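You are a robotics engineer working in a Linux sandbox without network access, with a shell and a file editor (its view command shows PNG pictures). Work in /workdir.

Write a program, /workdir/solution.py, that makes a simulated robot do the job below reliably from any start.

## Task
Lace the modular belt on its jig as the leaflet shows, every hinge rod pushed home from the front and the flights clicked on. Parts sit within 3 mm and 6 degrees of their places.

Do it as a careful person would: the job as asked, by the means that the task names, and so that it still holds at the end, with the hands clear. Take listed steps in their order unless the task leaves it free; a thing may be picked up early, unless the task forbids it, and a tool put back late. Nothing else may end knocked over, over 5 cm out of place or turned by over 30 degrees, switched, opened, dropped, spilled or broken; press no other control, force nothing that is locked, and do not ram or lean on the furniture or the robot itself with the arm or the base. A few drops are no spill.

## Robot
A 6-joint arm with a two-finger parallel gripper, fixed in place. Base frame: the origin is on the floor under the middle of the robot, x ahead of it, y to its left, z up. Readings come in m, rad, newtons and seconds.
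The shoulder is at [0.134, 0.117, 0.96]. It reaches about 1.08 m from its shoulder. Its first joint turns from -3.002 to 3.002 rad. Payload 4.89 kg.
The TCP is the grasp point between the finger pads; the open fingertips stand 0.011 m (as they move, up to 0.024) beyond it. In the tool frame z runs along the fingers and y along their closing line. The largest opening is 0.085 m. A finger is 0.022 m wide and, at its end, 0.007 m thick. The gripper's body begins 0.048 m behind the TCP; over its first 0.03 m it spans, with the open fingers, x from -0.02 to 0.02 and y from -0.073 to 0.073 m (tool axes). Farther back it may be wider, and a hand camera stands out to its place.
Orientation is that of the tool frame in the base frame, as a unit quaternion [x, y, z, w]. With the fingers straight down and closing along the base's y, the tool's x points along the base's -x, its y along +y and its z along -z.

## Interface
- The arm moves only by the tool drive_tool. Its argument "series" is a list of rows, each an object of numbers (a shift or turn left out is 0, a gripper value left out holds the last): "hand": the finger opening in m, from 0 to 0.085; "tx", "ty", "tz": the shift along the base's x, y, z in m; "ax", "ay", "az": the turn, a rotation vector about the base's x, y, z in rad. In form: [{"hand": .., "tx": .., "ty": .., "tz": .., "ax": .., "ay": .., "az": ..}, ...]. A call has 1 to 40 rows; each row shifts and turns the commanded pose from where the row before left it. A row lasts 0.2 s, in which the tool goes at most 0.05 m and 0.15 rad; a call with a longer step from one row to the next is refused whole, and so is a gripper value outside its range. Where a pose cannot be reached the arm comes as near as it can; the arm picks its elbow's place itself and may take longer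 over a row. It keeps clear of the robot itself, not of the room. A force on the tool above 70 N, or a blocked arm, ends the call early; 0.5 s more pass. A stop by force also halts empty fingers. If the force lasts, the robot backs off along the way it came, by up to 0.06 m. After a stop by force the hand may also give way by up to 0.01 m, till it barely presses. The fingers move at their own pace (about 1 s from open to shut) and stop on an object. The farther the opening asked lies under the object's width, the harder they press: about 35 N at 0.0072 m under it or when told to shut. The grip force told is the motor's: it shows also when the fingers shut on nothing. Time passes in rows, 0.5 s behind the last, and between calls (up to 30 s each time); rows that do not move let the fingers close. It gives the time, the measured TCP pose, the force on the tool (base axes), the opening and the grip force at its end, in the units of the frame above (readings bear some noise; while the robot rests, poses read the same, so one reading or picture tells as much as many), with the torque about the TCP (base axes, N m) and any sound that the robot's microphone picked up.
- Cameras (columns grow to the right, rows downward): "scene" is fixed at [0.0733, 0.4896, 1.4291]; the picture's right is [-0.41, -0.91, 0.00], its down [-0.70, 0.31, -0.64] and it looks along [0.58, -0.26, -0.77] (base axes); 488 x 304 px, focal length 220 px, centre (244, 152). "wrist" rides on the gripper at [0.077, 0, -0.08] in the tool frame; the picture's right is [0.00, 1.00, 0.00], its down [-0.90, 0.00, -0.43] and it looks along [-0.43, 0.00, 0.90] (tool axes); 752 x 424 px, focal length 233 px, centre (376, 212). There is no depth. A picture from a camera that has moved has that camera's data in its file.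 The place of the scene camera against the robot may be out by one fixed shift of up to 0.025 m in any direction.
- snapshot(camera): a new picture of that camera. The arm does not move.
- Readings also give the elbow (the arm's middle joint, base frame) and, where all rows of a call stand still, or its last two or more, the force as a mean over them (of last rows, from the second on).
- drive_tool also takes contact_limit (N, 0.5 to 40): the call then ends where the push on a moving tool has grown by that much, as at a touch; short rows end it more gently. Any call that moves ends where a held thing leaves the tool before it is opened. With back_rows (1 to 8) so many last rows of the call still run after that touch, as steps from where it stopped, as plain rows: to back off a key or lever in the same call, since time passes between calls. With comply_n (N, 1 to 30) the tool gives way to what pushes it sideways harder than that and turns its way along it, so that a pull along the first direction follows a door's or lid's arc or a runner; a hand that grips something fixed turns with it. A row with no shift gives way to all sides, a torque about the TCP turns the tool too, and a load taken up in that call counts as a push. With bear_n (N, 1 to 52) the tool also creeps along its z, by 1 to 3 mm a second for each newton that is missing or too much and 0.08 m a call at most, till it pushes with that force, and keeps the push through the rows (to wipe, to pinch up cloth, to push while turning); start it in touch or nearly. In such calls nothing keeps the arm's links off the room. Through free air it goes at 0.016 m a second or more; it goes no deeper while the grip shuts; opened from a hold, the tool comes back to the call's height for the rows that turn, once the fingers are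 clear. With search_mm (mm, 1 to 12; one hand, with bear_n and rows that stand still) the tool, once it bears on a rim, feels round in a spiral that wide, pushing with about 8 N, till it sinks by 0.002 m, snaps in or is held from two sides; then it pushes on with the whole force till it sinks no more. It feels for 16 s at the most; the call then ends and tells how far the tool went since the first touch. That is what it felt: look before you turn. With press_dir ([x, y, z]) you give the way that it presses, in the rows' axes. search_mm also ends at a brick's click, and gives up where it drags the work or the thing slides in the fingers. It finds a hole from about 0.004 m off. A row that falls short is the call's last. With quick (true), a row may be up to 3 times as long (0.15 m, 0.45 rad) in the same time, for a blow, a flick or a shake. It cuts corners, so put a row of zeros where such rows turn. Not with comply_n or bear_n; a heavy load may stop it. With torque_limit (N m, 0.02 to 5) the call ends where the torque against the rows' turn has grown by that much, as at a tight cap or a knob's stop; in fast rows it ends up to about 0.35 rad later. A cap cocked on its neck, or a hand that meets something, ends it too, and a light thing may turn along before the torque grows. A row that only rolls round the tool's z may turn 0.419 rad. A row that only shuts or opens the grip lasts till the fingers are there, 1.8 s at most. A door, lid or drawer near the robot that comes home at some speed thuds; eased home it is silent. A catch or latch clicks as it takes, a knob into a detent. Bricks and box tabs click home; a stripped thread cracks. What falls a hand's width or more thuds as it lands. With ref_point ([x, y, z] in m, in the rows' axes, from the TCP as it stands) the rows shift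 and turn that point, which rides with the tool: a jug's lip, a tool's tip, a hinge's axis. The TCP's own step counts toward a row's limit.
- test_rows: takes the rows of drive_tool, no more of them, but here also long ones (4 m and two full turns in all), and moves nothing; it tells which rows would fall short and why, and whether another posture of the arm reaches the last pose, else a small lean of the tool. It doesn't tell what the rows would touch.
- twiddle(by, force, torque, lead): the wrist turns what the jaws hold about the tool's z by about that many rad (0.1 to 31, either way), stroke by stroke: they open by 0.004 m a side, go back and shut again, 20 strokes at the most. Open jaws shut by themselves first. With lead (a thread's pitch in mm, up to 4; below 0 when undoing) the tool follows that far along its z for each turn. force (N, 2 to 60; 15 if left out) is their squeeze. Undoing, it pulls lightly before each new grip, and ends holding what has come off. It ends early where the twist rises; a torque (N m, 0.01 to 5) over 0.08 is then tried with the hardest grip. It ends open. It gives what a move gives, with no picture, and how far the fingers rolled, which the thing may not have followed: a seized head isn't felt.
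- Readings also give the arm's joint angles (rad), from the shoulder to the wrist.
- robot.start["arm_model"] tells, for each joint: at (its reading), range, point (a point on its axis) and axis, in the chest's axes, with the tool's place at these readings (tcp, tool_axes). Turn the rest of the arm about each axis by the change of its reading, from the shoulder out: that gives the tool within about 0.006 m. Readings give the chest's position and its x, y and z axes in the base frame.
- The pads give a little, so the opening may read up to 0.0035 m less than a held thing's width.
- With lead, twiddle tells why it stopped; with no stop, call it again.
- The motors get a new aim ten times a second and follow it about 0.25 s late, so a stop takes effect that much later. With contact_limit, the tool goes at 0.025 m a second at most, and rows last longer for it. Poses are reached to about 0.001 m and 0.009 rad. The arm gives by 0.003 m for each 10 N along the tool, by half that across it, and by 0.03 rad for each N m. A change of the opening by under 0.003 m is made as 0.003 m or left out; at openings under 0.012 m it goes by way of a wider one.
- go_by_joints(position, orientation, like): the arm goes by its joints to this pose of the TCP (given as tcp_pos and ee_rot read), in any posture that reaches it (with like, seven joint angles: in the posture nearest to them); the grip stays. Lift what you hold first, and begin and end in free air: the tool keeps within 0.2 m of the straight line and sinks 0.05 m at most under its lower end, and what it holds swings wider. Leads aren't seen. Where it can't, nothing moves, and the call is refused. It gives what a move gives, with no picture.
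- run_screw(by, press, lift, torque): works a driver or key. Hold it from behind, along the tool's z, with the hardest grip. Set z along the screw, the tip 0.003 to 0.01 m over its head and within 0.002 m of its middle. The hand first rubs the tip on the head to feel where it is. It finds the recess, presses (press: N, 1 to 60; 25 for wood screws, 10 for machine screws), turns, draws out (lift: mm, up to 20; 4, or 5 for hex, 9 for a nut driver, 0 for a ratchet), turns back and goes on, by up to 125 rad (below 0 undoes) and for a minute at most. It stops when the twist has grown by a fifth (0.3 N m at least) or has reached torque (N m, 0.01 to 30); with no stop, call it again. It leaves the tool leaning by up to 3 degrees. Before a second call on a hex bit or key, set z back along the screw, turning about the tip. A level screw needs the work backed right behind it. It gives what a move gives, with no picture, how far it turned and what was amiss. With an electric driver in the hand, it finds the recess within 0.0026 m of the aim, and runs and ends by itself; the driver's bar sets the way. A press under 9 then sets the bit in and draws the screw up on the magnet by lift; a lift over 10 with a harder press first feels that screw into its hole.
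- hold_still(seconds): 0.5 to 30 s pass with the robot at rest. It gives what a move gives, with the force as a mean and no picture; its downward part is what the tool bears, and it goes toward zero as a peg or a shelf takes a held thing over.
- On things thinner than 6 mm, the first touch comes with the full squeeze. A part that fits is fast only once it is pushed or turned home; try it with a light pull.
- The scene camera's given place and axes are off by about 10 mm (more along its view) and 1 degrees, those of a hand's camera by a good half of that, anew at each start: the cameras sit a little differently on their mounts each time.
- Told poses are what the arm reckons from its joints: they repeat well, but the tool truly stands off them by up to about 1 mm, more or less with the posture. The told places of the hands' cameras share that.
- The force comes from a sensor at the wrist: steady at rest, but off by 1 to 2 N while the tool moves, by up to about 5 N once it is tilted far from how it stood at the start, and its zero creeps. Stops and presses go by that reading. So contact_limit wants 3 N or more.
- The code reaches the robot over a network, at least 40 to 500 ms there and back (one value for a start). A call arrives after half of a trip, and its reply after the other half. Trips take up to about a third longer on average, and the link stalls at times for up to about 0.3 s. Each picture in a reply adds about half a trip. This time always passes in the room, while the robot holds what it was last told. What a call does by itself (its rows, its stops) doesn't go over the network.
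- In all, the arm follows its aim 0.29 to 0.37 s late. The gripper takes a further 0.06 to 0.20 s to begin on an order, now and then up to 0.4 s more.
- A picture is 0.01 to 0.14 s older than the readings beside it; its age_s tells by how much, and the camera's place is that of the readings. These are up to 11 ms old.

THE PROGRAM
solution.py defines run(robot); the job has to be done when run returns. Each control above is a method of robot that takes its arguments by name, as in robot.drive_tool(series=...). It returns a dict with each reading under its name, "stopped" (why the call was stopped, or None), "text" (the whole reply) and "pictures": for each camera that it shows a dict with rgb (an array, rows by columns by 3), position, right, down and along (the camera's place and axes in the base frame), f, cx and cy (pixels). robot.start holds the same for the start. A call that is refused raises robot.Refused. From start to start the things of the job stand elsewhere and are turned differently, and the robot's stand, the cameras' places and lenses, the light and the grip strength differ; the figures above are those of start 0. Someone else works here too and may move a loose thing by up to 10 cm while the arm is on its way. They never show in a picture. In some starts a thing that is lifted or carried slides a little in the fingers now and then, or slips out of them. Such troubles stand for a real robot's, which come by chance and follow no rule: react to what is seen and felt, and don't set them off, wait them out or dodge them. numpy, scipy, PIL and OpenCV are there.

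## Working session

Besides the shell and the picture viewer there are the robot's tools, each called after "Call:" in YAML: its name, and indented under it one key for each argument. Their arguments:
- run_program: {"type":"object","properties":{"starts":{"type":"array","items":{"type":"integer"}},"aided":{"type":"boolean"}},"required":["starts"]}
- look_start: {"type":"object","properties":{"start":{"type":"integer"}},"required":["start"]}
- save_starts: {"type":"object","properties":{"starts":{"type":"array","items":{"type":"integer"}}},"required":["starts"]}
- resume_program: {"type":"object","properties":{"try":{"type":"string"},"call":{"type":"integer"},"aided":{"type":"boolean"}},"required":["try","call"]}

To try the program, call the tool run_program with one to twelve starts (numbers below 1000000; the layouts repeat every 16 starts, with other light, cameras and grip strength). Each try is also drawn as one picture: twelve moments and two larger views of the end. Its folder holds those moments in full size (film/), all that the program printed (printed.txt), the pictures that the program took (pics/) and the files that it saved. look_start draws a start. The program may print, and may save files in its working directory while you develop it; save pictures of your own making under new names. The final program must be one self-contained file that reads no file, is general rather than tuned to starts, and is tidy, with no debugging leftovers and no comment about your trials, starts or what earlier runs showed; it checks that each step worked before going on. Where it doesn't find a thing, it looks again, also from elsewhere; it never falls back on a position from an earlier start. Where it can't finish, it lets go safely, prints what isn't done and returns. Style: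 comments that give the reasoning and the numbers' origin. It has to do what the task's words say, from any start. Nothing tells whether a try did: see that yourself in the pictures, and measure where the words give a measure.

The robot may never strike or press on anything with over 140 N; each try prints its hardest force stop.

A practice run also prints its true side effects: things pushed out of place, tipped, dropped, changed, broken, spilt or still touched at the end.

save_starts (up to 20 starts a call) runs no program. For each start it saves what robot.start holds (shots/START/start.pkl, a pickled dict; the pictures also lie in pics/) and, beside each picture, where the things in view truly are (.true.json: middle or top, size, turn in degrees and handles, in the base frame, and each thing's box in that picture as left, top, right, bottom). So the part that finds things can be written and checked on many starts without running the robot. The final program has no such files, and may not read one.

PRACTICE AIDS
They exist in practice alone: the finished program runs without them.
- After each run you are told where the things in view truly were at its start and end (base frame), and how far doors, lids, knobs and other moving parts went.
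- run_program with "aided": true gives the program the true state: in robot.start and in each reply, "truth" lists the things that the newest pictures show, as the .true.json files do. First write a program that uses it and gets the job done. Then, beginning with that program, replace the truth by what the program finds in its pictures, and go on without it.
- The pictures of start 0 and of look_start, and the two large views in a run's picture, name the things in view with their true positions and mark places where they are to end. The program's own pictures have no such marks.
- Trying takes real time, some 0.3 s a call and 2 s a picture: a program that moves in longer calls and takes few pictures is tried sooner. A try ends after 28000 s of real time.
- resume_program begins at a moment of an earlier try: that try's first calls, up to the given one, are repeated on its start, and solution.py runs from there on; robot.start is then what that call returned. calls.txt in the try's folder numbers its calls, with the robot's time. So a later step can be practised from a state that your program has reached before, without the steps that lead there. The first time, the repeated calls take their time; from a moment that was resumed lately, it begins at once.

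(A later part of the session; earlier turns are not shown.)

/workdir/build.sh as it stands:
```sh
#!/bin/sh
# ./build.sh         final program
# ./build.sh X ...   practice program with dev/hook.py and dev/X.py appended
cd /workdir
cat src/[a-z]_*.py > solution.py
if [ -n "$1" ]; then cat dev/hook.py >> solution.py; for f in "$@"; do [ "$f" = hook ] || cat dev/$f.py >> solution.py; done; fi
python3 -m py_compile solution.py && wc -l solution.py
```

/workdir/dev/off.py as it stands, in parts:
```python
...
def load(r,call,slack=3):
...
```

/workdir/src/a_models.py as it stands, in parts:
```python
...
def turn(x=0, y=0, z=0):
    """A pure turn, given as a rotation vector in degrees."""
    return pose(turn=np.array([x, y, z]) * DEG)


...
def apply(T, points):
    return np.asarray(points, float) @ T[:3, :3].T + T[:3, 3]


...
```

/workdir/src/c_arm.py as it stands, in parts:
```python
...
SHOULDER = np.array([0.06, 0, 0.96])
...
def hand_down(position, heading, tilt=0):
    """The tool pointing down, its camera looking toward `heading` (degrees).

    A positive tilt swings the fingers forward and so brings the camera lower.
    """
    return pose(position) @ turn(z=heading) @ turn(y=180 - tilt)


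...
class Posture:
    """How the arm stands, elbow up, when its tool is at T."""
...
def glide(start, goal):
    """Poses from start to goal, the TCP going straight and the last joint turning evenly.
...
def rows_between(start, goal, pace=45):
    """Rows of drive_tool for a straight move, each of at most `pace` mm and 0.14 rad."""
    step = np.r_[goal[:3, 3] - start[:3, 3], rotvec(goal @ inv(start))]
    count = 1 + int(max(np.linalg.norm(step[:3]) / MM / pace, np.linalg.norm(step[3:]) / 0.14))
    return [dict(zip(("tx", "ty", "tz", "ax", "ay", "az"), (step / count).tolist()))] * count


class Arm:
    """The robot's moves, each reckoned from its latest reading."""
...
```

```bash
cd /workdir && cut -c1-200 runs/011_start0/printed.txt | sed -n 330,460p; ls -la --time-style=full-iso runs/011_start0 | head -8; ls -la --time-style=full-iso runs/011_start2; python3 - <<'E'
import pickle,numpy as np
np.set_printoptions(suppress=True,precision=3,linewidth=200)
for s in range(16):
    d=pickle.load(open(f'shots/{s}/start.pkl','rb'))
    print(s,d['tcp_pos'],d['ee_rot'],d['joint angles'],d['elbow'],d['chest position'])
print(d['arm_model'])
E
```

```text
[218]     drive35 {'contact_limit': 35} t=476.5 p=[ 59.7 -38.3  23.4] F=[  0.6 -23.    4.4] w=10.8/35.3  
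[219]     drive3  t=477.9 p=[ 59.6 -38.6  23.5] F=[ 1.  -4.   0.6] w=10.8/34.5  
[219]     > let_go 0.022
[220]       drive3  t=480.2 p=[ 59.5 -38.6  23.5] F=[ 0.2  0.4 -0.1] w=22.3/0.2  
[221]       drive5  t=482.1 p=[ 59.7 -37.4  66.4] F=[ 0.4  0.7 -0.4] w=22.3/0.1  
[222]   snap
[222] > fit_part 12
[222]   > pick rod q=0.76 at [ 359.2 -137.7   -5.6] yaw -56.0 tilt 0
[223]     drive15  t=486.4 p=[ 353.1 -171.1   54.9] F=[0.5 0.2 0.2] w=22.3/0.1  
[223]     > inspect rod q=0.76 at [ 359.2 -137.7   -5.6] yaw -56.0 tilt 0
[224]       snap
[224]       rod q=0.81 at [ 358.8 -137.7   -5.6] yaw -56.0 tilt 0 err [ 0.72 -1.19  1.51] yaw -0.0 tilt 0
[225]     drive3  t=488.2 p=[ 352.3 -171.    55. ] F=[0.4 0.6 0.2] w=22.3/0.1  
[226]     drive11 {'contact_limit': 5} t=491.3 p=[ 352.3 -171.    11.8] F=[0.8 0.4 0.1] w=22.3/0.1  
[227]     drive3  t=493.4 p=[ 352.2 -171.1   11.7] F=[ 1.   0.8 -0. ] w=10.8/35.0  
[228]     drive5  t=495.3 p=[ 352.1 -171.3   54.8] F=[ 0.2  0.5 -0.1] w=10.8/34.7  
[228]   > push_rod 12
[229]     drive13  t=498.8 p=[ 100.  -100.2   51.7] F=[0.5 0.2 0.2] w=10.8/34.9  
[230]     snap
[230]     held: steady 105/0.77 [-0.34 -0.09 -0.02 -0.    0.02  0.02] slid 102/0.76 [-1.4  -0.16  1.1   0.01 -0.01 -0.14] err [ 1.43 -0.51  1.35] yaw -0.8 tilt 0
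[231]     drive7 {'contact_limit': 5} t=501.5 p=[ 100.2 -100.1   25.3] F=[ 0.1  0.6 -0.4] w=10.8/35.2  
[232]     drive3  t=503.0 p=[  99.5 -101.5   24.3] F=[ 0.1  0.3 -0.4] w=10.8/34.7  
[233]     drive3  t=504.5 p=[ 100.4 -100.2   24.5] F=[-0.1  0.1 -0.5] w=10.8/34.9  
[234]     drive3  t=505.9 p=[  99.7 -101.2   23.3] F=[ 0.1  0.9 -0.1] w=10.8/34.3  
[235]     drive35 {'contact_limit': 35} t=513.8 p=[100.5 -39.2  23.7] F=[  2.9 -21.3   3.5] w=10.8/34.6  
[236]     drive3  t=515.3 p=[100.4 -39.4  23.7] F=[ 1.3 -3.5  0.4] w=10.8/35.2  
[236]     > let_go 0.022
[237]       drive3  t=517.6 p=[100.4 -39.5  23.7] F=[-0.1  0.5 -0.4] w=22.3/0.1  
[238]       drive5  t=519.5 p=[100.1 -38.5  66. ] F=[-0.1  0.6 -0.2] w=22.3/0.0  
[239]   snap
[239] > fit_part 13
[239]   > pick flight q=0.87 at [284.2  61.7  -5.3] yaw -250.2 tilt 1
[240]     drive21  t=525.1 p=[284.6  62.   41. ] F=[0.3 0.6 0.1] w=22.3/0.1  
[241]     drive3  t=527.4 p=[284.6  62.   41.1] F=[0.1 0.3 0.2] w=72.0/0.1  
[241]     > inspect flight q=0.87 at [284.2  61.7  -5.3] yaw -250.2 tilt 1
[242]       snap
[242]       flight q=0.95 at [284.2  62.3  -5.6] yaw -250.5 tilt 0 err [ 1.21 -0.96  2.42] yaw 179.5 tilt 0
[243]     drive11 {'contact_limit': 5} t=530.9 p=[284.2  62.4  -1.9] F=[0.1 0.9 0.2] w=72.0/0.0  
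[244]     drive3  t=533.0 p=[284.1  62.3  -2. ] F=[0.3 0.6 0.3] w=55.9/34.2  
[245]     drive5  t=534.9 p=[284.5  62.6  41.5] F=[ 0.6  0.7 -0.5] w=55.9/34.0  
[245]   > click_flight 13
[246]     drive16  t=539.0 p=[-79.7  -0.4  60.9] F=[ 0.8  0.6 -0.5] w=55.9/34.0  
[247]     snap
[247]     held: steady 231/0.91 [-0.21  0.33  0.02  0.03  0.06  0.01] slid 235/0.93 [-0.01  0.44 -0.35  0.37 -0.5   0.28] err [ 0.81 -1.14  2.09] yaw 180.0 tilt 0
[248]     drive3  t=540.9 p=[-81.   -0.7  43.9] F=[ 0.1  0.4 -0.2] w=55.9/34.0  
[249]     drive3  t=542.4 p=[-79.8  -0.1  43.7] F=[-0.1  0.7 -0.4] w=55.9/34.6  
[250]     drive3  t=543.9 p=[-79.9  -0.   44.5] F=[ 0.4  0.5 -0.3] w=55.9/34.8  
[251]     drive23 {'contact_limit': 35} t=549.4 p=[-80.2   0.4  34.6] F=[-0.6 -7.4 30.2] w=55.9/34.5 heard: snap {'heard': 'snap'}
[252]     drive3  t=550.9 p=[-80.2   0.4  34.7] F=[ 0.1 -0.2  2.9] w=55.9/34.1  
[252]     > let_go 0.068
[253]       drive3  t=552.6 p=[-80.2   0.2  33.7] F=[0.1 0.8 0.3] w=68.4/0.1  
[254]       drive5  t=554.5 p=[-80.    0.7  77.4] F=[ 0.3  0.7 -0.6] w=68.4/0.1  
[255]   snap
[255] > fit_part 14
[255]   > pick flight q=0.87 at [402.3 -14.6  -5.7] yaw -241.3 tilt 1
[256]     drive20  t=559.7 p=[402.  -15.1  40.6] F=[0.3 0.6 0.1] w=68.4/0.0  
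[257]     drive3  t=561.2 p=[401.9 -15.   40.7] F=[ 0.   0.7 -0. ] w=72.5/0.1  
[257]     > inspect flight q=0.87 at [402.3 -14.6  -5.7] yaw -241.3 tilt 1
[258]       snap
[258]       flight q=0.91 at [402.9 -14.5  -5.9] yaw -241.6 tilt 0 err [ 1.   -1.2   2.22] yaw 179.4 tilt 0
[259]     drive3  t=563.1 p=[402.8 -14.5  40.8] F=[ 0.2  0.6 -0.1] w=72.5/0.1  
[260]     drive11 {'contact_limit': 5} t=566.2 p=[403.1 -14.2  -2.4] F=[ 0.2  0.8 -0. ] w=72.5/0.0  
[261]     drive3  t=568.3 p=[403.1 -14.2  -2.1] F=[ 0.1  0.6 -0.1] w=55.9/34.6  
[262]     drive5  t=570.2 p=[403.  -14.4  41.3] F=[ 0.4  1.1 -1. ] w=55.9/34.4  
[262]   > click_flight 14
[263]     drive17  t=574.5 p=[-0.5  0.4 60.9] F=[ 0.8  0.8 -0.7] w=55.9/34.5  
[264]     snap
[264]     held: steady 233/0.91 [-0.1   0.08 -0.07 -0.08 -0.08  0.34] slid 235/0.92 [ 0.25  0.19 -0.6  -0.22 -0.6   0.18] err [ 1.15 -0.5   2.08] yaw 179.6 tilt 1
[265]     drive3  t=576.4 p=[-0.1 -0.5 44.4] F=[ 0.4  0.9 -0.9] w=55.9/34.3  
[266]     drive23 {'contact_limit': 35} t=581.9 p=[ 0.2 -0.2 35.2] F=[-1.2 -7.3 30.7] w=55.9/35.0 heard: snap {'heard': 'snap'}
[267]     drive3  t=583.3 p=[ 0.2 -0.2 35.2] F=[0.4 0.2 2.5] w=55.9/34.5  
[267]     > let_go 0.068
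[268]       drive3  t=585.4 p=[ 0.3  0.  34.5] F=[0.3 1.  0.1] w=68.4/0.1  
[269]       drive5  t=587.3 p=[ 0.2 -0.7 77.5] F=[-0.4  0.4 -0.9] w=68.4/0.1  
[270]   snap
[270] > fit_part 15
[270]   > pick flight q=0.90 at [153.  136.9 -16.9] yaw -153.0 tilt 104
[271]     drive21  t=593.5 p=[156.9 147.2  40.9] F=[ 0.2  0.5 -0. ] w=68.4/0.1  
[272]     drive3  t=595.0 p=[156.9 147.2  41. ] F=[ 0.4  0.8 -0.1] w=72.5/0.1  
[272]     > inspect flight q=0.90 at [153.  136.9 -16.9] yaw -153.0 tilt 104
[273]       snap
[273]       flight q=0.94 at [152.8 138.4 -17.2] yaw -152.8 tilt 104 err [ 1.   -0.28  1.75] yaw -0.8 tilt 104
[274]     drive3  t=597.6 p=[156.1 149.   40.6] F=[ 0.4  0.5 -0.3] w=72.5/0.0  
[275]     drive11 {'contact_limit': 5} t=600.7 p=[156.1 149.2  -1.9] F=[0.2 0.5 0.1] w=72.5/0.0  
[276]     drive3  t=602.8 p=[156.  149.2  -1.9] F=[0.  0.7 0.1] w=55.9/34.6  
[277]     drive5  t=604.7 p=[156.  148.7  40.6] F=[-0.2  1.1 -0.7] w=55.9/34.3  
[277]   > put_down
[278]     drive24  t=610.4 p=[149.7 139.7  44.7] F=[ 0.4  0.6 -0.5] w=55.9/34.1  
[279]     drive24 {'contact_limit': 4} t=616.4 p=[149.1 140.   -1.5] F=[0.1 0.8 0.5] w=55.9/34.4 stopped in row 24 {'stopped in row 24': "the force on the tool changed by as much as was asked; the com
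[279]     > let_go 0.0679
[280]       drive3  t=618.1 p=[149.1 140.   -1.5] F=[0.3 1.  0.1] w=68.4/0.0  
[281]       drive5  t=620.0 p=[149.1 139.7  40.8] F=[-0.1  1.  -0.7] w=68.4/0.1  
[281]   > pick flight q=1.00 at [160.  140.  -16.8] yaw -45.0 tilt 104
[282]     drive11  t=625.6 p=[164.4 139.7  44.3] F=[ 0.8  0.8 -0.4] w=68.4/0.0  
[283]     drive3  t=627.1 p=[164.4 139.7  44.3] F=[ 1.   1.1 -0.5] w=72.5/0.0  
[283]     > inspect flight q=1.00 at [160.  140.  -16.8] yaw -45.0 tilt 104
[284]       snap
[284]       flight q=0.96 at [162.3 139.9 -16.4] yaw -44.6 tilt 103 err [ 1.84 -1.92  2.52] yaw 0.4 tilt 104
[285]     drive3  t=631.6 p=[168.7 139.9  43.1] F=[ 0.7  0.6 -0. ] w=72.5/0.0  
[286]     drive11 {'contact_limit': 5} t=634.8 p=[168.9 140.2   1.7] F=[ 0.6  0.5 -0. ] w=72.5/0.0  
[287]     drive3  t=636.8 p=[168.5 139.9   1.9] F=[ 0.8  0.6 -0.3] w=55.9/34.3  
[288]     drive5  t=638.7 p=[169.3 140.2  43.6] F=[ 0.6  0.6 -0.7] w=55.9/34.2  
[288]   > put_down
[289]     drive9  t=641.4 p=[166.1 140.   47.3] F=[ 0.6  0.4 -0.3] w=55.9/34.5  
[290]     drive24 {'contact_limit': 4} t=647.3 p=[166.3 140.4   2.1] F=[0.8 1.1 1.2] w=55.9/34.4 stopped in row 24 {'stopped in row 24': "the force on the tool changed by as much as was asked; the com
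[290]     > let_go 0.0679
[291]       drive3  t=649.0 p=[166.3 140.4   2.1] F=[0.8 0.8 0.1] w=68.4/0.1  
[292]       drive5  t=650.8 p=[166.5 140.5  44.7] F=[ 0.8  0.8 -0.7] w=68.4/0.0  
[292]   > pick flight q=1.00 at [160.  140.  -16.8] yaw -45.0 tilt 104
[293]     drive6  t=655.7 p=[163.5 139.1  43.8] F=[ 0.8  0.7 -0.2] w=68.4/0.0  
[294]     drive3  t=657.2 p=[163.5 139.1  43.8] F=[ 0.9  0.6 -0.4] w=72.5/0.0  
[294]     > inspect flight q=1.00 at [160.  140.  -16.8] yaw -45.0 tilt 104
[295]       snap
[295]       flight q=0.96 at [159.9 140.3 -16.4] yaw -45.0 tilt 103 err [ 1.4  -0.87  2.51] yaw 0.0 tilt 104
[296]     drive3  t=661.7 p=[163.1 140.2  42.8] F=[ 0.7  0.6 -0.2] w=72.5/0.1  
[297]     drive11 {'contact_limit': 5} t=664.8 p=[162.9 140.5   1.7] F=[ 1.3  0.6 -0. ] w=72.5/0.1  
[298]     drive3  t=666.3 p=[164.1 140.7   0.6] F=[0.7 0.4 0.1] w=72.5/0.1  
[299]     drive3  t=668.4 p=[164.  140.7   0.7] F=[1.  0.6 0.1] w=55.9/34.4  
[300]     drive5  t=670.3 p=[162.8 140.4  42.9] F=[ 0.9  0.6 -0.8] w=55.9/34.2  
[300]   > put_down
[301]     drive34  t=678.0 p=[178.  138.2  42.6] F=[ 1.3  0.9 -0.7] w=55.9/34.5  
[302]     drive24 {'contact_limit': 4} t=683.7 p=[176.4 140.6  -5.6] F=[ 1.3  0.9 -0.4] w=55.9/34.1  
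[302]     > let_go 0.0679
[303]       drive3  t=685.6 p=[176.6 140.   -5.5] F=[ 1.2  1.1 -0.3] w=68.4/0.1  
[304]       drive5  t=687.5 p=[176.5 140.   38.1] F=[ 1.6  0.9 -1.1] w=68.4/0.1  
[304]   > pick flight q=1.00 at [160.  140.   -5.5] yaw -225.0 tilt 0
[305]     drive17  t=691.8 p=[160.  140.1  40. ] F=[0.1 0.9 0.5] w=68.4/0.0  
[306]     drive3  t=693.3 p=[160.  140.1  40.1] F=[0.1 0.9 0.3] w=72.5/0.0  
[306]     > inspect flight q=1.00 at [160.  140.   -5.5] yaw -225.0 tilt 0
[307]       snap
[307]       flight q=0.90 at [157.6 140.9  -5.3] yaw -225.0 tilt 1 err [ 1.17 -0.91  2.63] yaw 180.0 tilt 0
total 2388
drwxr-xr-x  4 agent agent    4096 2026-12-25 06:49:09.525076511 +0000 .
drwxr-xr-x 13 agent agent    4096 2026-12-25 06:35:52.769042905 +0000 ..
-rw-r--r--  1 agent agent    7200 1970-01-01 00:00:00.000000000 +0000 calls.txt
drwxr-xr-x  2 agent agent    4096 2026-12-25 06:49:09.501076510 +0000 film
-rw-r--r--  1 agent agent 1778236 1970-01-01 00:00:00.000000000 +0000 film.png
drwxr-xr-x  2 agent agent    4096 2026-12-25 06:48:38.262249129 +0000 pics
-rw-r--r--  1 agent agent   34840 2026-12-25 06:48:38.277075193 +0000 printed.txt
total 1184
drwxr-xr-x  4 agent agent    4096 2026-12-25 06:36:00.185043218 +0000 .
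drwxr-xr-x 13 agent agent    4096 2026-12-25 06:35:52.769042905 +0000 ..
-rw-r--r--  1 agent agent      19 1970-01-01 00:00:00.000000000 +0000 calls.txt
drwxr-xr-x  2 agent agent    4096 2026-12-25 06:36:00.181043218 +0000 film
-rw-r--r--  1 agent agent 1114553 1970-01-01 00:00:00.000000000 +0000 film.png
drwxr-xr-x  2 agent agent    4096 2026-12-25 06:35:52.875507772 +0000 pics
-rw-r--r--  1 agent agent    1684 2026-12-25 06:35:54.889042995 +0000 printed.txt
-rw-r--r--  1 agent agent   67283 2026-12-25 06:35:52.332148673 +0000 solution.py
0 [0.4714, -0.1015, 1.0509] [0.001, 1.0, -0.001, 0.0] [-0.564, -0.192, 0.0, 1.979, 1.789, 1.571, -0.562] [-0.005, 0.049, 1.377] [-0.0001, -0.0001, 0.9599]
1 [0.033, 0.6332, 1.0641] [0.0, 1.0, 0.001, 0.0] [1.4, 0.314, 0.0, 1.405, 1.721, 1.571, 1.4] [0.075, 0.1309, 1.364] [0.0001, 0.0001, 0.9599]
2 [-0.016, 0.5135, 1.0458] [0.0, 1.0, 0.0, 0.0] [1.457, 0.051, 0.0, 1.768, 1.82, 1.571, 1.457] [0.0561, 0.022, 1.3841] [-0.0, -0.0, 0.9601]
3 [0.5391, 0.232, 1.0936] [0.0, 1.0, 0.0, 0.001] [0.197, 0.061, 0.0, 1.635, 1.698, 1.571, 0.195] [0.084, 0.012, 1.3841] [0.0, 0.0001, 0.96]
4 [0.2595, 0.5702, 1.0202] [0.0, 1.0, 0.0, 0.0] [1.011, 0.267, 0.0, 1.581, 1.848, 1.571, 1.011] [0.1139, 0.0991, 1.3701] [0.0001, 0.0, 0.9599]
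5 [0.539, 0.2838, 1.0572] [0.0, 1.0, 0.0, 0.001] [0.293, 0.134, 0.0, 1.648, 1.784, 1.571, 0.293] [0.1119, 0.0228, 1.3811] [-0.0001, 0.0, 0.9599]
6 [0.3246, 0.3522, 0.9964] [0.001, 1.0, 0.0, 0.0] [0.618, -0.106, 0.0, 2.053, 1.946, 1.571, 0.62] [0.0189, -0.0201, 1.3829] [-0.0, 0.0001, 0.9599]
7 [0.4132, 0.2766, 1.0641] [0.0, 1.0, 0.001, 0.0] [0.361, -0.134, 0.0, 1.897, 1.765, 1.569, 0.361] [0.0042, -0.013, 1.3809] [-0.0, -0.0, 0.9601]
8 [0.2498, 0.4377, 1.0486] [-0.001, 1.0, 0.0, 0.0] [0.876, -0.054, 0.0, 1.866, 1.813, 1.571, 0.876] [0.0399, -0.013, 1.3842] [-0.0, -0.0001, 0.9601]
9 [0.0215, 0.5889, 1.0135] [0.0, 1.0, 0.0, 0.0] [1.407, 0.239, 0.0, 1.635, 1.874, 1.571, 1.408] [0.069, 0.1001, 1.3728] [0.0, -0.0, 0.9598]
10 [0.2665, 0.3913, 1.0604] [0.0, 1.0, 0.0, 0.0] [0.777, -0.148, 0.0, 1.918, 1.772, 1.571, 0.777] [0.01, -0.0392, 1.38] [-0.0002, -0.0, 0.9601]
11 [0.6192, 0.0546, 1.0325] [0.002, 1.0, 0.001, 0.001] [-0.145, 0.161, 0.0, 1.682, 1.843, 1.569, -0.141] [0.128, -0.0031, 1.3801] [-0.0, 0.0002, 0.96]
12 [0.3633, 0.3921, 1.0242] [-0.002, 1.0, 0.0, 0.0] [0.639, 0.009, 0.0, 1.869, 1.878, 1.571, 0.635] [0.0589, 0.0079, 1.3851] [0.0, -0.0002, 0.96]
13 [0.4019, 0.2961, 1.084] [0.0, 1.0, 0.0, 0.0] [0.412, -0.133, 0.0, 1.845, 1.712, 1.571, 0.414] [0.0058, -0.0162, 1.3809] [-0.0001, -0.0, 0.9601]
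14 [0.5241, 0.1975, 1.091] [0.0, 1.0, 0.0, 0.0] [0.134, -0.005, 0.0, 1.709, 1.703, 1.571, 0.134] [0.057, 0.007, 1.385] [0.0001, 0.0, 0.9598]
15 [0.5847, 0.2601, 1.0633] [0.0, 1.0, 0.0, -0.001] [0.23, 0.201, 0.0, 1.552, 1.751, 1.571, 0.23] [0.1411, 0.026, 1.376] [0.0, 0.0, 0.96]
{'at': [0.22969, 0.20106, 0.0, 1.5516, 1.75126, 1.57045, 0.23038], 'range': [[-2.96706, 2.96706], [-1.65806, 1.95477], [0.0, 0.0], [0.03491, 2.86234], [-1.15192, 4.76475], [-2.96706, 2.96706], [-3.05433, 3.05433]], 'point': [[0.06, 0.0, 0.0], [0.0286, 0.1344, 0.0], [0.0286, 0.1344, 0.0], [0.141, 0.0261, 0.4164], [0.5164, 0.114, 0.3455], [0.4875, 0.2376, 0.3455], [0.5847, 0.2604, 0.2454]], 'axis': [[0.0, 0.0, 1.0], [-0.2278, 0.9737, 0.0], [0.0, 0.0, 0.0], [-0.2278, 0.9737, 0.0], [0.2278, -0.9737, 0.0], [-0.9737, -0.2278, 0.0015], [-0.0015, 0.0, -1.0]], 'slides': [False, False, False, False, False, False, False], 'tcp': [0.5845, 0.2604, 0.1033], 'tool_axes': [[-1.0, 0.0007, 0.0015], [0.0007, 1.0, 0.0], [-0.0015, 0.0, -1.0]]}
```

View /workdir/runs/011_start2/film.png

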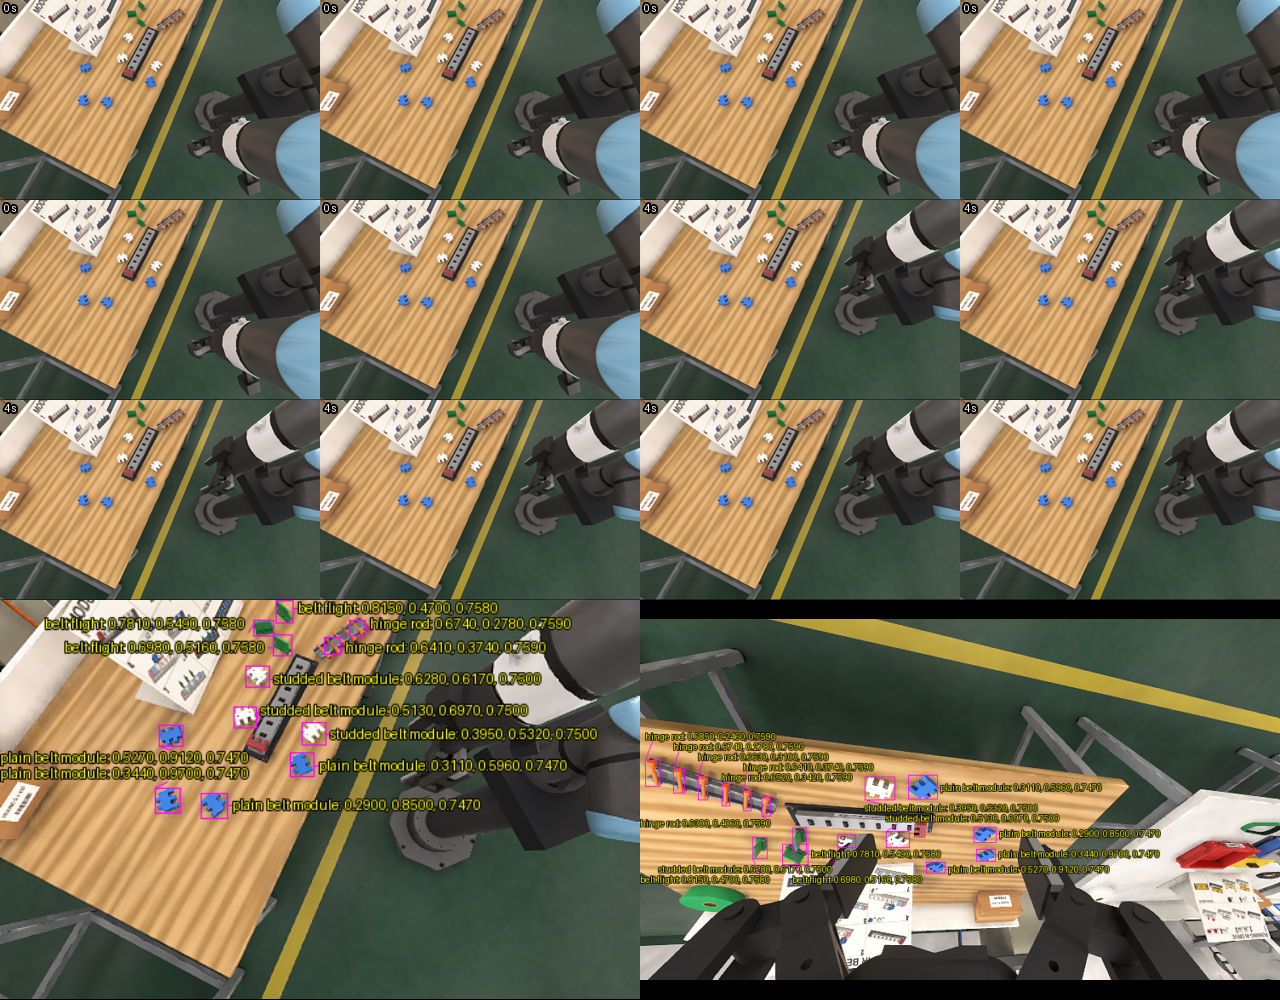

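```bash
cd /workdir && python3 - <<'E'
import pickle,numpy as np
np.set_printoptions(suppress=True,precision=3,linewidth=200)
for s in range(16):
    d=pickle.load(open(f'shots/{s}/start.pkl','rb'))
    p=d['pictures']['scene']; print(s,p['position'],p['along'], np.degrees(np.arctan2(p['position'][1],p['position'][0]-0.06)).round(), np.hypot(p['position'][1],p['position'][0]-0.06).round(3))
print(d['text'][:3000])
E
cat runs/011_start2/calls.txt; cat dev/xlib.py | head -40
```

```text
0 [0.073 0.49  1.429] [ 0.581 -0.26  -0.771] 88.0 0.49
1 [ 0.414 -0.47   1.437] [ 0.343  0.749 -0.567] -53.0 0.588
2 [0.058 0.647 1.421] [ 0.205 -0.078 -0.976] 90.0 0.647
3 [0.397 0.49  1.421] [-0.084 -0.246 -0.966] 56.0 0.595
4 [ 0.059 -0.464  1.444] [ 0.237  0.89  -0.39 ] -90.0 0.464
5 [ 0.225 -0.612  1.447] [ 0.134  0.94  -0.315] -75.0 0.634
6 [0.398 0.637 1.422] [-0.05  -0.328 -0.943] 62.0 0.721
7 [0.073 0.503 1.268] [ 0.588  0.085 -0.805] 88.0 0.504
8 [ 0.243 -0.625  1.279] [ 0.577  0.636 -0.513] -74.0 0.651
9 [ 0.212 -0.466  1.441] [-0.192  0.861 -0.472] -72.0 0.49
10 [ 0.071 -0.466  1.294] [ 0.517  0.84  -0.162] -89.0 0.467
11 [0.239 0.505 1.425] [ 0.465  0.128 -0.876] 71.0 0.536
12 [0.403 0.505 1.42 ] [ 0.072  0.118 -0.99 ] 56.0 0.61
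13 [0.407 0.508 1.421] [ 0.171  0.207 -0.963] 56.0 0.615
14 [ 0.235 -0.617  1.444] [ 0.376  0.834 -0.404] -74.0 0.641
15 [ 0.385 -0.614  1.291] [-0.366  0.901 -0.23 ] -62.0 0.695
t: 0.0
tcp_pos: [0.5847, 0.2601, 1.0633]
ee_rot: [0.0, 1.0, 0.0, -0.001]
force: [0.0, 0.0, 0.0]
ft_torque: [0.0, 0.0, 0.0]
grip_width: 0.0853
grasp_force: 0.0
joint angles: [0.23, 0.201, 0.0, 1.552, 1.751, 1.571, 0.23]
elbow: [0.1411, 0.026, 1.376]
chest position: [0.0, 0.0, 0.96]
chest axes: [[1.0, 0.0, 0.0], [0.0, 1.0, 0.0], [0.0, 0.0, 1.0]]
1 3.9 s drive_tool
import numpy as np, pickle, json
from scipy.spatial.transform import Rotation as Rot
CAM_T=np.array([0.077,0,-0.08])
CAM_R=np.array([[0,1,0],[-0.9026,0,-0.4305],[-0.4305,0,0.9026]]).T  # columns right, down, along in tool
def down_R(yaw):
    # fingers down; camera looks toward heading yaw
    return Rot.from_euler('z',yaw).as_matrix()@np.diag([-1.,1,-1])
class Arm:
    def __init__(s,robot):
        s.r=robot; s.last=robot.start; s.n=0
    @property
    def p(s): return np.array(s.last['tcp_pos'])
    @property
    def R(s): return Rot.from_quat(s.last['ee_rot']).as_matrix()
    def rows(s,p,R,step=0.04,astep=0.14,hand=None,p0=None,R0=None):
        p0=s.p if p0 is None else p0; R0=s.R if R0 is None else R0
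        d=np.array(p)-p0; w=Rot.from_matrix(R@R0.T).as_rotvec()
        n=int(max(1,np.ceil(np.linalg.norm(d)/step),np.ceil(np.linalg.norm(w)/astep)))
        row=dict(tx=d[0]/n,ty=d[1]/n,tz=d[2]/n,ax=w[0]/n,ay=w[1]/n,az=w[2]/n)
        if hand is not None: row['hand']=hand
        return [{k:float(v) for k,v in row.items()} for _ in range(n)]
    def drive(s,rows,**kw):
        for i in range(0,len(rows),40):
            s.last=s.r.drive_tool(series=rows[i:i+40],**kw)
            if s.last['stopped']: print('STOP',s.last['stopped']); break
        return s.last
    def go(s,p,R=None,step=0.04,hand=None,**kw):
        R=s.R if R is None else R
        s.drive(s.rows(p,R,step=step,hand=hand),**kw)
        print('go',np.round(p,4),'err mm',np.round((s.p-p)*1e3,1),'deg',np.round(np.degrees(Rot.from_matrix(s.R@R.T).as_rotvec()),2),'F',s.last['force'],'t',s.last['t'],'pics',list(s.last.get('pictures',{})))
        return s.last
    def snap(s,name=None,camera='wrist'):
        r=s.r.snapshot(camera=camera); p=r['pictures'][camera]
        if name: pickle.dump(dict(pic=p,reply={k:v for k,v in r.items() if k!='pictures'},tcp=s.p,R=s.R),open(name+'.pkl','wb'))
        return p
    def look(s,target,along,dist,heading=None):
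        a=np.array(along,float);a/=np.linalg.norm(a)
        h=np.arctan2(a[1],a[0]) if heading is None else heading
        right=np.array([-np.sin(h),np.cos(h),0]); right-=a*(right@a); right/=np.linalg.norm(right)
        C=np.stack([right,np.cross(a,right),a],1); R=Rot.from_matrix(C@CAM_R.T).as_matrix()
```

```bash
cd /workdir && cat > dev/x4.py <<'E'

def _run(robot):
    arm = Arm(robot)
    here = arm.pose
    for b in (20, 50, 80, 110):
        for r in (0.35, 0.42, 0.5):
            for z, tilt in ((0.1, 25), (0.1, 0), (-0.1, 0), (-0.1, 25)):
                goal = hand_down(apply(turn(z=b), [r, 0, z]) + SHOULDER, b, tilt)
                if not Posture(goal).possible:
                    print(b, r, z, tilt, 'impossible'); continue
                rows, T0 = [], here
                for T in glide(here, goal):
                    rows += rows_between(T0, T); T0 = T
                out = robot.test_rows(series=rows[:40])
                print(b, r, z, tilt, len(rows), (Posture(goal).joints[2] - SHOULDER).round(2), out['text'][:260].replace('\n', ' | '))
    print(out)
E
./build.sh x4
```

```text
1440 solution.py
```

Call:
run_program:
  starts: [2,7]
  aided: true

```text
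start 2: the program ran to its end; ended at 3 s after 40 calls; force stops 0; side effects: none; picture: runs/012_start2/film.png
truly, at the start (base frame, m): plain belt module middle [0.29, 0.85, 0.747], turned 114.0 degrees; studded belt module middle [0.395, 0.532, 0.75], turned -151.0 degrees; plain belt module middle [0.311, 0.596, 0.747], turned -86.0 degrees; studded belt module middle [0.513, 0.697, 0.75], turned 179.0 degrees; plain belt module middle [0.527, 0.912, 0.747], turned -4.0 degrees; studded belt module middle [0.628, 0.617, 0.75], turned 114.0 degrees; plain belt module middle [0.344, 0.97, 0.747], turned -87.0 degrees; hinge rod middle [0.641, 0.374, 0.759], turned -71.0 degrees; hinge rod middle [0.674, 0.278, 0.759], turned -71.0 degrees; belt flight middle [0.781, 0.549, 0.758], turned -15.0 degrees; belt flight middle [0.698, 0.516, 0.758], turned -57.0 degrees; belt flight middle [0.815, 0.47, 0.758], turned -67.0 degrees
truly, at the end (base frame, m): plain belt module middle [0.29, 0.85, 0.747], turned 114.0 degrees; studded belt module middle [0.395, 0.532, 0.75], turned -151.0 degrees; plain belt module middle [0.311, 0.596, 0.747], turned -86.0 degrees; studded belt module middle [0.513, 0.697, 0.75], turned 179.0 degrees; plain belt module middle [0.527, 0.912, 0.747], turned -4.0 degrees; studded belt module middle [0.628, 0.617, 0.75], turned 114.0 degrees; plain belt module middle [0.344, 0.97, 0.747], turned -87.0 degrees; hinge rod middle [0.641, 0.374, 0.759], turned -71.0 degrees; hinge rod middle [0.674, 0.278, 0.759], turned -71.0 degrees; belt flight middle [0.781, 0.549, 0.758], turned -15.0 degrees; belt flight middle [0.698, 0.516, 0.758], turned -57.0 degrees; belt flight middle [0.815, 0.47, 0.758], turned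 -67.0 degrees
ar posture reaches the last pose from here; it does with the tool turned by [-0.105, -0.244, 0.0] rad about the base axes)
110 0.42 -0.1 0 15 [-0.01  0.3   0.14] every row is in reach
110 0.42 -0.1 25 16 [0.02 0.2  0.08] every row is in reach
110 0.5 0.1 25 15 [-0.    0.28  0.28] would fall short: row 15 (row 15: the arm would meet the robot's body; short by 0.007 m and 0.14 rad; another posture of the arm reaches the last pose)
110 0.5 0.1 0 15 [-0.03  0.38  0.34] every row is in reach
110 0.5 -0.1 0 15 [-0.03  0.38  0.14] every row is in reach
110 0.5 -0.1 25 15 [-0.    0.28  0.08] every row is in reach
{'stopped': None, 'text': 'every row is in reach', 'every row is in reach': '', 'truth': [{'name': 'plain belt module', 'centre': [0.29, 0.85, 0.747], 'size': [0.054, 0.056, 0.014], 'yaw': 114.0, 'tilt': 0, 'foot_top_z': [0.74, 0.754]}, {'name': 'studded belt module', 'centre': [0.395, 0.532, 0.75], 'size': [0.054, 0.056, 0.02], 'yaw': -151.0, 'tilt': 0, 'foot_top_z': [0.74, 0.759]}, {'name': 'plain belt module', 'centre': [0.311, 0.596, 0.747], 'size': [0.054, 0.056, 0.014], 'yaw': -86.0, 'tilt': 0, 'foot_top_z': [0.74, 0.754]}, {'name': 'studded belt module', 'centre': [0.513, 0.697, 0.75], 'size': [0.054, 0.056, 0.02], 'yaw': 179.0, 'tilt': 0, 'foot_top_z': [0.74, 0.759]}, {'name': 'plain belt module', 'centre': [0.527, 0.912, 0.747], 'size': [0.054, 0.056, 0.014], 'yaw': -4.0, 'tilt': 0, 'foot_top_z': [0.74, 0.754]}, {'name': 'studded belt module', 'centre': [0.628, 0.617, 0.75], 'size': [0.054, 0.056, 0.02], 'yaw': 114.0, 'tilt': 0, 'foot_top_z': [0.74, 0.759]}, {'name': 'plain belt module', 'centre': [0.344, 0.97, 0.747], 'size': [0.054, 0.056, 0.014], 'yaw': -87.0, 'tilt': 0, 'foot_top_z': [0.74, 0.754]}, {'name': 'hinge rod', 'centre': [0.641, 0.374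, 0.759], 'size': [0.011, 0.069, 0.011], 'yaw': -71.0, 'tilt': 0, 'foot_top_z': [0.753, 0.764]}, {'name': 'hinge rod', 'centre': [0.674, 0.278, 0.759], 'size': [0.011, 0.069, 0.011], 'yaw': -71.0, 'tilt': 0, 'foot_top_z': [0.753, 0.764]}, {'name': 'belt flight', 'centre': [0.781, 0.549, 0.758], 'size': [0.02, 0.056, 0.037], 'yaw': -15.0, 'tilt': 0, 'foot_top_z': [0.74, 0.777]}, {'name': 'belt flight', 'centre': [0.698, 0.516, 0.758], 'size': [0.02, 0.056, 0.037], 'yaw': -57.0, 'tilt': 0, 'foot_top_z': [0.74, 0.777]}, {'name': 'belt flight', 'centre': [0.815, 0.47, 0.758], 'size': [0.02, 0.056, 0.037], 'yaw': -67.0, 'tilt': 0, 'foot_top_z': [0.74, 0.777]}], 'pictures': {}}
cpu 0.132912312 calls 0 pics 0

start 7: the program ran to its end; ended at 4 s after 40 calls; force stops 0; side effects: none; picture: runs/012_start7/film.png
truly, at the start (base frame, m): plain belt module middle [0.436, 0.52, 0.747], turned 81.0 degrees; studded belt module middle [0.241, 0.888, 0.75], turned -99.0 degrees; plain belt module middle [0.136, 0.932, 0.747], turned 42.0 degrees; studded belt module middle [0.275, 0.736, 0.75], turned 59.0 degrees; plain belt module middle [0.466, 0.744, 0.747], turned -124.0 degrees; studded belt module middle [0.398, 0.845, 0.75], turned 119.0 degrees; plain belt module middle [0.147, 0.741, 0.747], turned -110.0 degrees; hinge rod middle [0.524, 0.377, 0.759], turned -54.0 degrees; hinge rod middle [0.544, 0.349, 0.759], turned -54.0 degrees; hinge rod middle [0.564, 0.322, 0.759], turned -54.0 degrees; hinge rod middle [0.584, 0.294, 0.759], turned -54.0 degrees; hinge rod middle [0.604, 0.267, 0.759], turned -54.0 degrees; hinge rod middle [0.624, 0.239, 0.759], turned -54.0 degrees; belt flight middle [0.642, 0.538, 0.751], turned 45.0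 degrees; belt flight middle [0.691, 0.372, 0.758], turned -35.0 degrees; belt flight middle [0.781, 0.482, 0.758], turned -19.0 degrees
truly, at the end (base frame, m): plain belt module middle [0.436, 0.52, 0.747], turned 81.0 degrees; studded belt module middle [0.241, 0.888, 0.75], turned -99.0 degrees; plain belt module middle [0.136, 0.932, 0.747], turned 42.0 degrees; studded belt module middle [0.275, 0.736, 0.75], turned 59.0 degrees; plain belt module middle [0.466, 0.744, 0.747], turned -124.0 degrees; studded belt module middle [0.398, 0.845, 0.75], turned 119.0 degrees; plain belt module middle [0.147, 0.741, 0.747], turned -110.0 degrees; hinge rod middle [0.524, 0.377, 0.759], turned -54.0 degrees; hinge rod middle [0.544, 0.349, 0.759], turned -54.0 degrees; hinge rod middle [0.564, 0.322, 0.759], turned -54.0 degrees; hinge rod middle [0.584, 0.294, 0.759], turned -54.0 degrees; hinge rod middle [0.604, 0.267, 0.759], turned -54.0 degrees; hinge rod middle [0.624, 0.239, 0.759], turned -54.0 degrees; belt flight middle [0.642, 0.538, 0.751], turned 45.0 degrees; belt flight middle [0.691, 0.372, 0.758], turned -35.0 degrees; belt flight middle [0.781, 0.482, 0.758], turned -19.0 degrees
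m would meet the robot's body; short by 0.012 m and 0.035 rad; another posture of the arm reaches the last pose)", 'truth': [{'name': 'plain belt module', 'centre': [0.436, 0.52, 0.747], 'size': [0.054, 0.056, 0.014], 'yaw': 81.0, 'tilt': 0, 'foot_top_z': [0.74, 0.754]}, {'name': 'studded belt module', 'centre': [0.241, 0.888, 0.75], 'size': [0.054, 0.056, 0.02], 'yaw': -99.0, 'tilt': 0, 'foot_top_z': [0.74, 0.759]}, {'name': 'plain belt module', 'centre': [0.136, 0.932, 0.747], 'size': [0.054, 0.056, 0.014], 'yaw': 42.0, 'tilt': 0, 'foot_top_z': [0.74, 0.754]}, {'name': 'studded belt module', 'centre': [0.275, 0.736, 0.75], 'size': [0.054, 0.056, 0.02], 'yaw': 59.0, 'tilt': 0, 'foot_top_z': [0.74, 0.759]}, {'name': 'plain belt module', 'centre': [0.466, 0.744, 0.747], 'size': [0.054, 0.056, 0.014], 'yaw': -124.0, 'tilt': 0, 'foot_top_z': [0.74, 0.754]}, {'name': 'studded belt module', 'centre': [0.398, 0.845, 0.75], 'size': [0.054, 0.056, 0.02], 'yaw': 119.0, 'tilt': 0, 'foot_top_z': [0.74, 0.759]}, {'name': 'plain belt module', 'centre': [0.147, 0.741, 0.747], 'size': [0.054, 0.056, 0.014], 'yaw': -110.0, 'tilt': 0, 'foot_top_z': [0.74, 0.754]}, {'name': 'hinge rod', 'centre': [0.524, 0.377, 0.759], 'size': [0.011, 0.069, 0.011], 'yaw': -54.0, 'tilt': 0, 'foot_top_z': [0.753, 0.764]}, {'name': 'hinge rod', 'centre': [0.544, 0.349, 0.759], 'size': [0.011, 0.069, 0.011], 'yaw': -54.0, 'tilt': 0, 'foot_top_z': [0.753, 0.764]}, {'name': 'hinge rod', 'centre': [0.564, 0.322, 0.759], 'size': [0.011, 0.069, 0.011], 'yaw': -54.0, 'tilt': 0, 'foot_top_z': [0.753, 0.764]}, {'name': 'hinge rod', 'centre': [0.584, 0.294, 0.759], 'size': [0.011, 0.069, 0.011], 'yaw': -54.0, 'tilt': 0, 'foot_top_z': [0.753, 0.764]}, {'name': 'hinge rod', 'centre': [0.604, 0.267, 0.759], 'size': [0.011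, 0.069, 0.011], 'yaw': -54.0, 'tilt': 0, 'foot_top_z': [0.753, 0.764]}, {'name': 'hinge rod', 'centre': [0.624, 0.239, 0.759], 'size': [0.011, 0.069, 0.011], 'yaw': -54.0, 'tilt': 0, 'foot_top_z': [0.753, 0.764]}, {'name': 'belt flight', 'centre': [0.642, 0.538, 0.751], 'size': [0.02, 0.056, 0.037], 'yaw': 45.0, 'tilt': 90, 'foot_top_z': [0.74, 0.761]}, {'name': 'belt flight', 'centre': [0.691, 0.372, 0.758], 'size': [0.02, 0.056, 0.037], 'yaw': -35.0, 'tilt': 0, 'foot_top_z': [0.74, 0.777]}, {'name': 'belt flight', 'centre': [0.781, 0.482, 0.758], 'size': [0.02, 0.056, 0.037], 'yaw': -19.0, 'tilt': 0, 'foot_top_z': [0.74, 0.777]}], 'pictures': {}}
cpu 0.11005823199999998 calls 0 pics 0
```

```bash
cd /workdir && for s in 2 7; do echo == $s; grep -v "every row" runs/012_start$s/printed.txt | grep -v impossible | cut -c1-220; done; grep -c "every row" runs/012_start2/printed.txt; grep "every row" runs/012_start2/printed.txt | cut -c1-60 | head -50
```

```text
== 2
20 0.35 0.1 0 17 [ 0.22 -0.01  0.34] would fall short: row 6, 7, 8, 9, 10, 11, 12, 13, 14, 15, 16, 17 (row 6: the arm would meet the robot's body; short by 0.021 m and 0.017 rad; another posture of the arm reaches the la
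20 0.35 -0.1 0 17 [ 0.22 -0.01  0.14] would fall short: row 7, 8, 9, 10, 11, 12, 13, 14, 15, 16, 17 (row 7: the arm would meet the robot's body; short by 0.013 m and 0.0 rad; another posture of the arm reaches the last p
20 0.42 0.1 25 18 [ 0.2  -0.02  0.28] would fall short: row 6, 7, 8, 9, 10, 11, 12, 13, 14, 15, 16, 17, 18 (row 6: the arm would meet the robot's body; short by 0.011 m and 0.017 rad; another posture of the arm reaches t
20 0.42 0.1 0 18 [0.3  0.01 0.34] would fall short: row 7, 8, 9, 10, 11, 12, 13, 14, 15, 16, 17, 18 (row 7: the arm would meet the robot's body; short by 0.018 m and 0.0 rad; another posture of the arm reaches the last p
20 0.42 -0.1 25 18 [ 0.2  -0.02  0.08] would fall short: row 8, 9, 10, 11, 12, 13, 14, 15, 16, 17, 18 (row 8: the arm would meet the robot's body; short by 0.029 m and 0.017 rad; another posture of the arm reaches the la
20 0.5 0.1 25 19 [0.28 0.   0.28] would fall short: row 7, 8, 9, 10, 11, 12, 13, 14, 15, 16, 17, 18, 19 (row 7: the arm would meet the robot's body; short by 0.008 m and 0.0 rad; another posture of the arm reaches the la
50 0.35 0.1 0 16 [0.2  0.1  0.34] would fall short: row 9, 10, 11, 12, 13, 14, 15, 16 (row 9: the arm would meet the robot's body; short by 0.014 m and 0.035 rad; another posture of the arm reaches the last pose)
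50 0.42 0.1 25 16 [0.18 0.08 0.28] would fall short: row 8, 9, 10, 11, 12, 13, 14, 15, 16 (row 8: the arm would meet the robot's body; short by 0.005 m and 0.017 rad; another posture of the arm reaches the last pose)
80 0.35 0.1 0 16 [0.12 0.19 0.34] would fall short: row 12, 13, 14, 15, 16 (row 12: the arm would meet the robot's body; short by 0.005 m and 0.035 rad; no clear posture reaches the last pose from here; it does with the 
80 0.42 0.1 25 16 [0.11 0.16 0.28] would fall short: row 12, 13, 14, 15, 16 (row 12: the arm would meet the robot's body; short by 0.011 m and 0.087 rad; no clear posture reaches the last pose from here; it does with the
110 0.35 0.1 0 16 [0.01 0.22 0.34] would fall short: row 10, 11, 12, 13, 14, 15, 16 (row 10: the arm would meet the robot's body; short by 0.009 m and 0.087 rad; no clear posture reaches the last pose from here; it does 
110 0.42 0.1 25 16 [0.02 0.2  0.28] would fall short: row 9, 10, 11, 12, 13, 14, 15, 16 (row 9: the arm would meet the robot's body; short by 0.004 m and 0.052 rad; another posture of the arm reaches the last pose)
110 0.42 0.1 0 15 [-0.01  0.3   0.34] would fall short: row 14, 15 (row 14: the arm would meet the robot's body; short by 0.005 m and 0.07 rad; no clear posture reaches the last pose from here; it does with the tool turn
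110 0.5 0.1 25 15 [-0.    0.28  0.28] would fall short: row 15 (row 15: the arm would meet the robot's body; short by 0.007 m and 0.14 rad; another posture of the arm reaches the last pose)
cpu 0.132912312 calls 0 pics 0
== 7
80 0.35 0.1 0 16 [0.12 0.19 0.34] would fall short: row 9, 10, 11, 12, 13, 14, 15, 16 (row 9: the arm would meet the robot's body; short by 0.017 m and 0.087 rad; no clear posture reaches the last pose from here; it does
80 0.42 0.1 25 16 [0.11 0.16 0.28] would fall short: row 8, 9, 10, 11, 12, 13, 14, 15, 16 (row 8: the arm would meet the robot's body; short by 0.005 m and 0.017 rad; no clear posture reaches the last pose from here; it 
110 0.35 0.1 0 21 [0.01 0.22 0.34] would fall short: row 5, 6, 7, 8, 9, 10, 11, 12, 13, 14, 15, 16, 17, 18, 19, 20, 21 (row 5: the arm would meet the robot's body; short by 0.013 m and 0.052 rad; no clear posture reaches
110 0.35 -0.1 0 22 [0.01 0.22 0.14] would fall short: row 6, 7, 8, 9, 10, 11, 12, 13, 14, 15, 16, 17, 18, 19, 20, 21, 22 (row 6: the arm would meet the robot's body; short by 0.019 m and 0.07 rad; another posture of the 
110 0.42 0.1 25 22 [0.02 0.2  0.28] would fall short: row 6, 7, 8, 9, 10, 11, 12, 13, 14, 15, 16, 17, 18, 19, 20, 21, 22 (row 6: the arm would meet the robot's body; short by 0.028 m and 0.087 rad; another posture of the
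110 0.42 0.1 0 20 [-0.01  0.3   0.34] would fall short: row 5, 6, 7, 8, 9, 10, 11, 12, 13, 14, 15, 16, 17, 18, 19, 20 (row 5: the arm would meet the robot's body; short by 0.004 m and 0.017 rad; no clear posture reaches 
110 0.42 -0.1 0 16 [-0.01  0.3   0.14] would fall short: row 7, 8, 9, 10, 11, 12, 13, 14, 15, 16 (row 7: the arm would meet the robot's body; short by 0.026 m and 0.087 rad; another posture of the arm reaches the last po
110 0.42 -0.1 25 22 [0.02 0.2  0.08] would fall short: row 7, 8, 9, 10, 11, 12, 13, 14, 15, 16, 17, 18, 19, 20, 21, 22 (row 7: the arm would meet the robot's body; short by 0.034 m and 0.105 rad; another posture of the a
110 0.5 0.1 25 20 [-0.    0.28  0.28] would fall short: row 6, 7, 8, 9, 10, 11, 12, 13, 14, 15, 16, 17, 18, 19, 20 (row 6: the arm would meet the robot's body; short by 0.028 m and 0.087 rad; another posture of the arm r
110 0.5 0.1 0 16 [-0.03  0.38  0.34] would fall short: row 6, 7, 8, 9, 10, 11, 12, 13, 14, 15, 16 (row 6: the arm would meet the robot's body; short by 0.01 m and 0.035 rad; another posture of the arm reaches the last po
110 0.5 -0.1 25 17 [-0.    0.28  0.08] would fall short: row 7, 8, 9, 10, 11, 12, 13, 14, 15, 16, 17 (row 7: the arm would meet the robot's body; short by 0.012 m and 0.035 rad; another posture of the arm reaches the las
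{'stopped': None, 'text': "would fall short: row 7, 8, 9, 10, 11, 12, 13, 14, 15, 16, 17 (row 7: the arm would meet the robot's body; short by 0.012 m and 0.035 rad; another posture of the arm reaches the last pose)", 'w
cpu 0.11005823199999998 calls 0 pics 0
27
20 0.42 -0.1 0 18 [0.3  0.01 0.14] every row is in reach
20 0.5 0.1 0 19 [0.38 0.03 0.34] every row is in reach
20 0.5 -0.1 0 20 [0.38 0.03 0.14] every row is in reach
20 0.5 -0.1 25 20 [0.28 0.   0.08] every row is in reach
50 0.35 -0.1 0 16 [0.2  0.1  0.14] every row is in reach
50 0.42 0.1 0 15 [0.25 0.16 0.34] every row is in reach
50 0.42 -0.1 0 15 [0.25 0.16 0.14] every row is in reach
50 0.42 -0.1 25 16 [0.18 0.08 0.08] every row is in reach
50 0.5 0.1 25 15 [0.24 0.14 0.28] every row is in reach
50 0.5 0.1 0 15 [0.31 0.22 0.34] every row is in reach
50 0.5 -0.1 0 15 [0.31 0.22 0.14] every row is in reach
50 0.5 -0.1 25 15 [0.24 0.14 0.08] every row is in reach
80 0.35 -0.1 0 16 [0.12 0.19 0.14] every row is in reach
80 0.42 0.1 0 15 [0.14 0.26 0.34] every row is in reach
80 0.42 -0.1 0 15 [0.14 0.26 0.14] every row is in reach
80 0.42 -0.1 25 16 [0.11 0.16 0.08] every row is in reach
80 0.5 0.1 25 15 [0.14 0.25 0.28] every row is in reach
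80 0.5 0.1 0 15 [0.16 0.34 0.34] every row is in reach
80 0.5 -0.1 0 15 [0.16 0.34 0.14] every row is in reach
80 0.5 -0.1 25 15 [0.14 0.25 0.08] every row is in reach
110 0.35 -0.1 0 16 [0.01 0.22 0.14] every row is in reach
110 0.42 -0.1 0 15 [-0.01  0.3   0.14] every row is in reach
110 0.42 -0.1 25 16 [0.02 0.2  0.08] every row is in reach
110 0.5 0.1 0 15 [-0.03  0.38  0.34] every row is in reach
110 0.5 -0.1 0 15 [-0.03  0.38  0.14] every row is in reach
110 0.5 -0.1 25 15 [-0.    0.28  0.08] every row is in reach
{'stopped': None, 'text': 'every row is in reach', 'every ro
```

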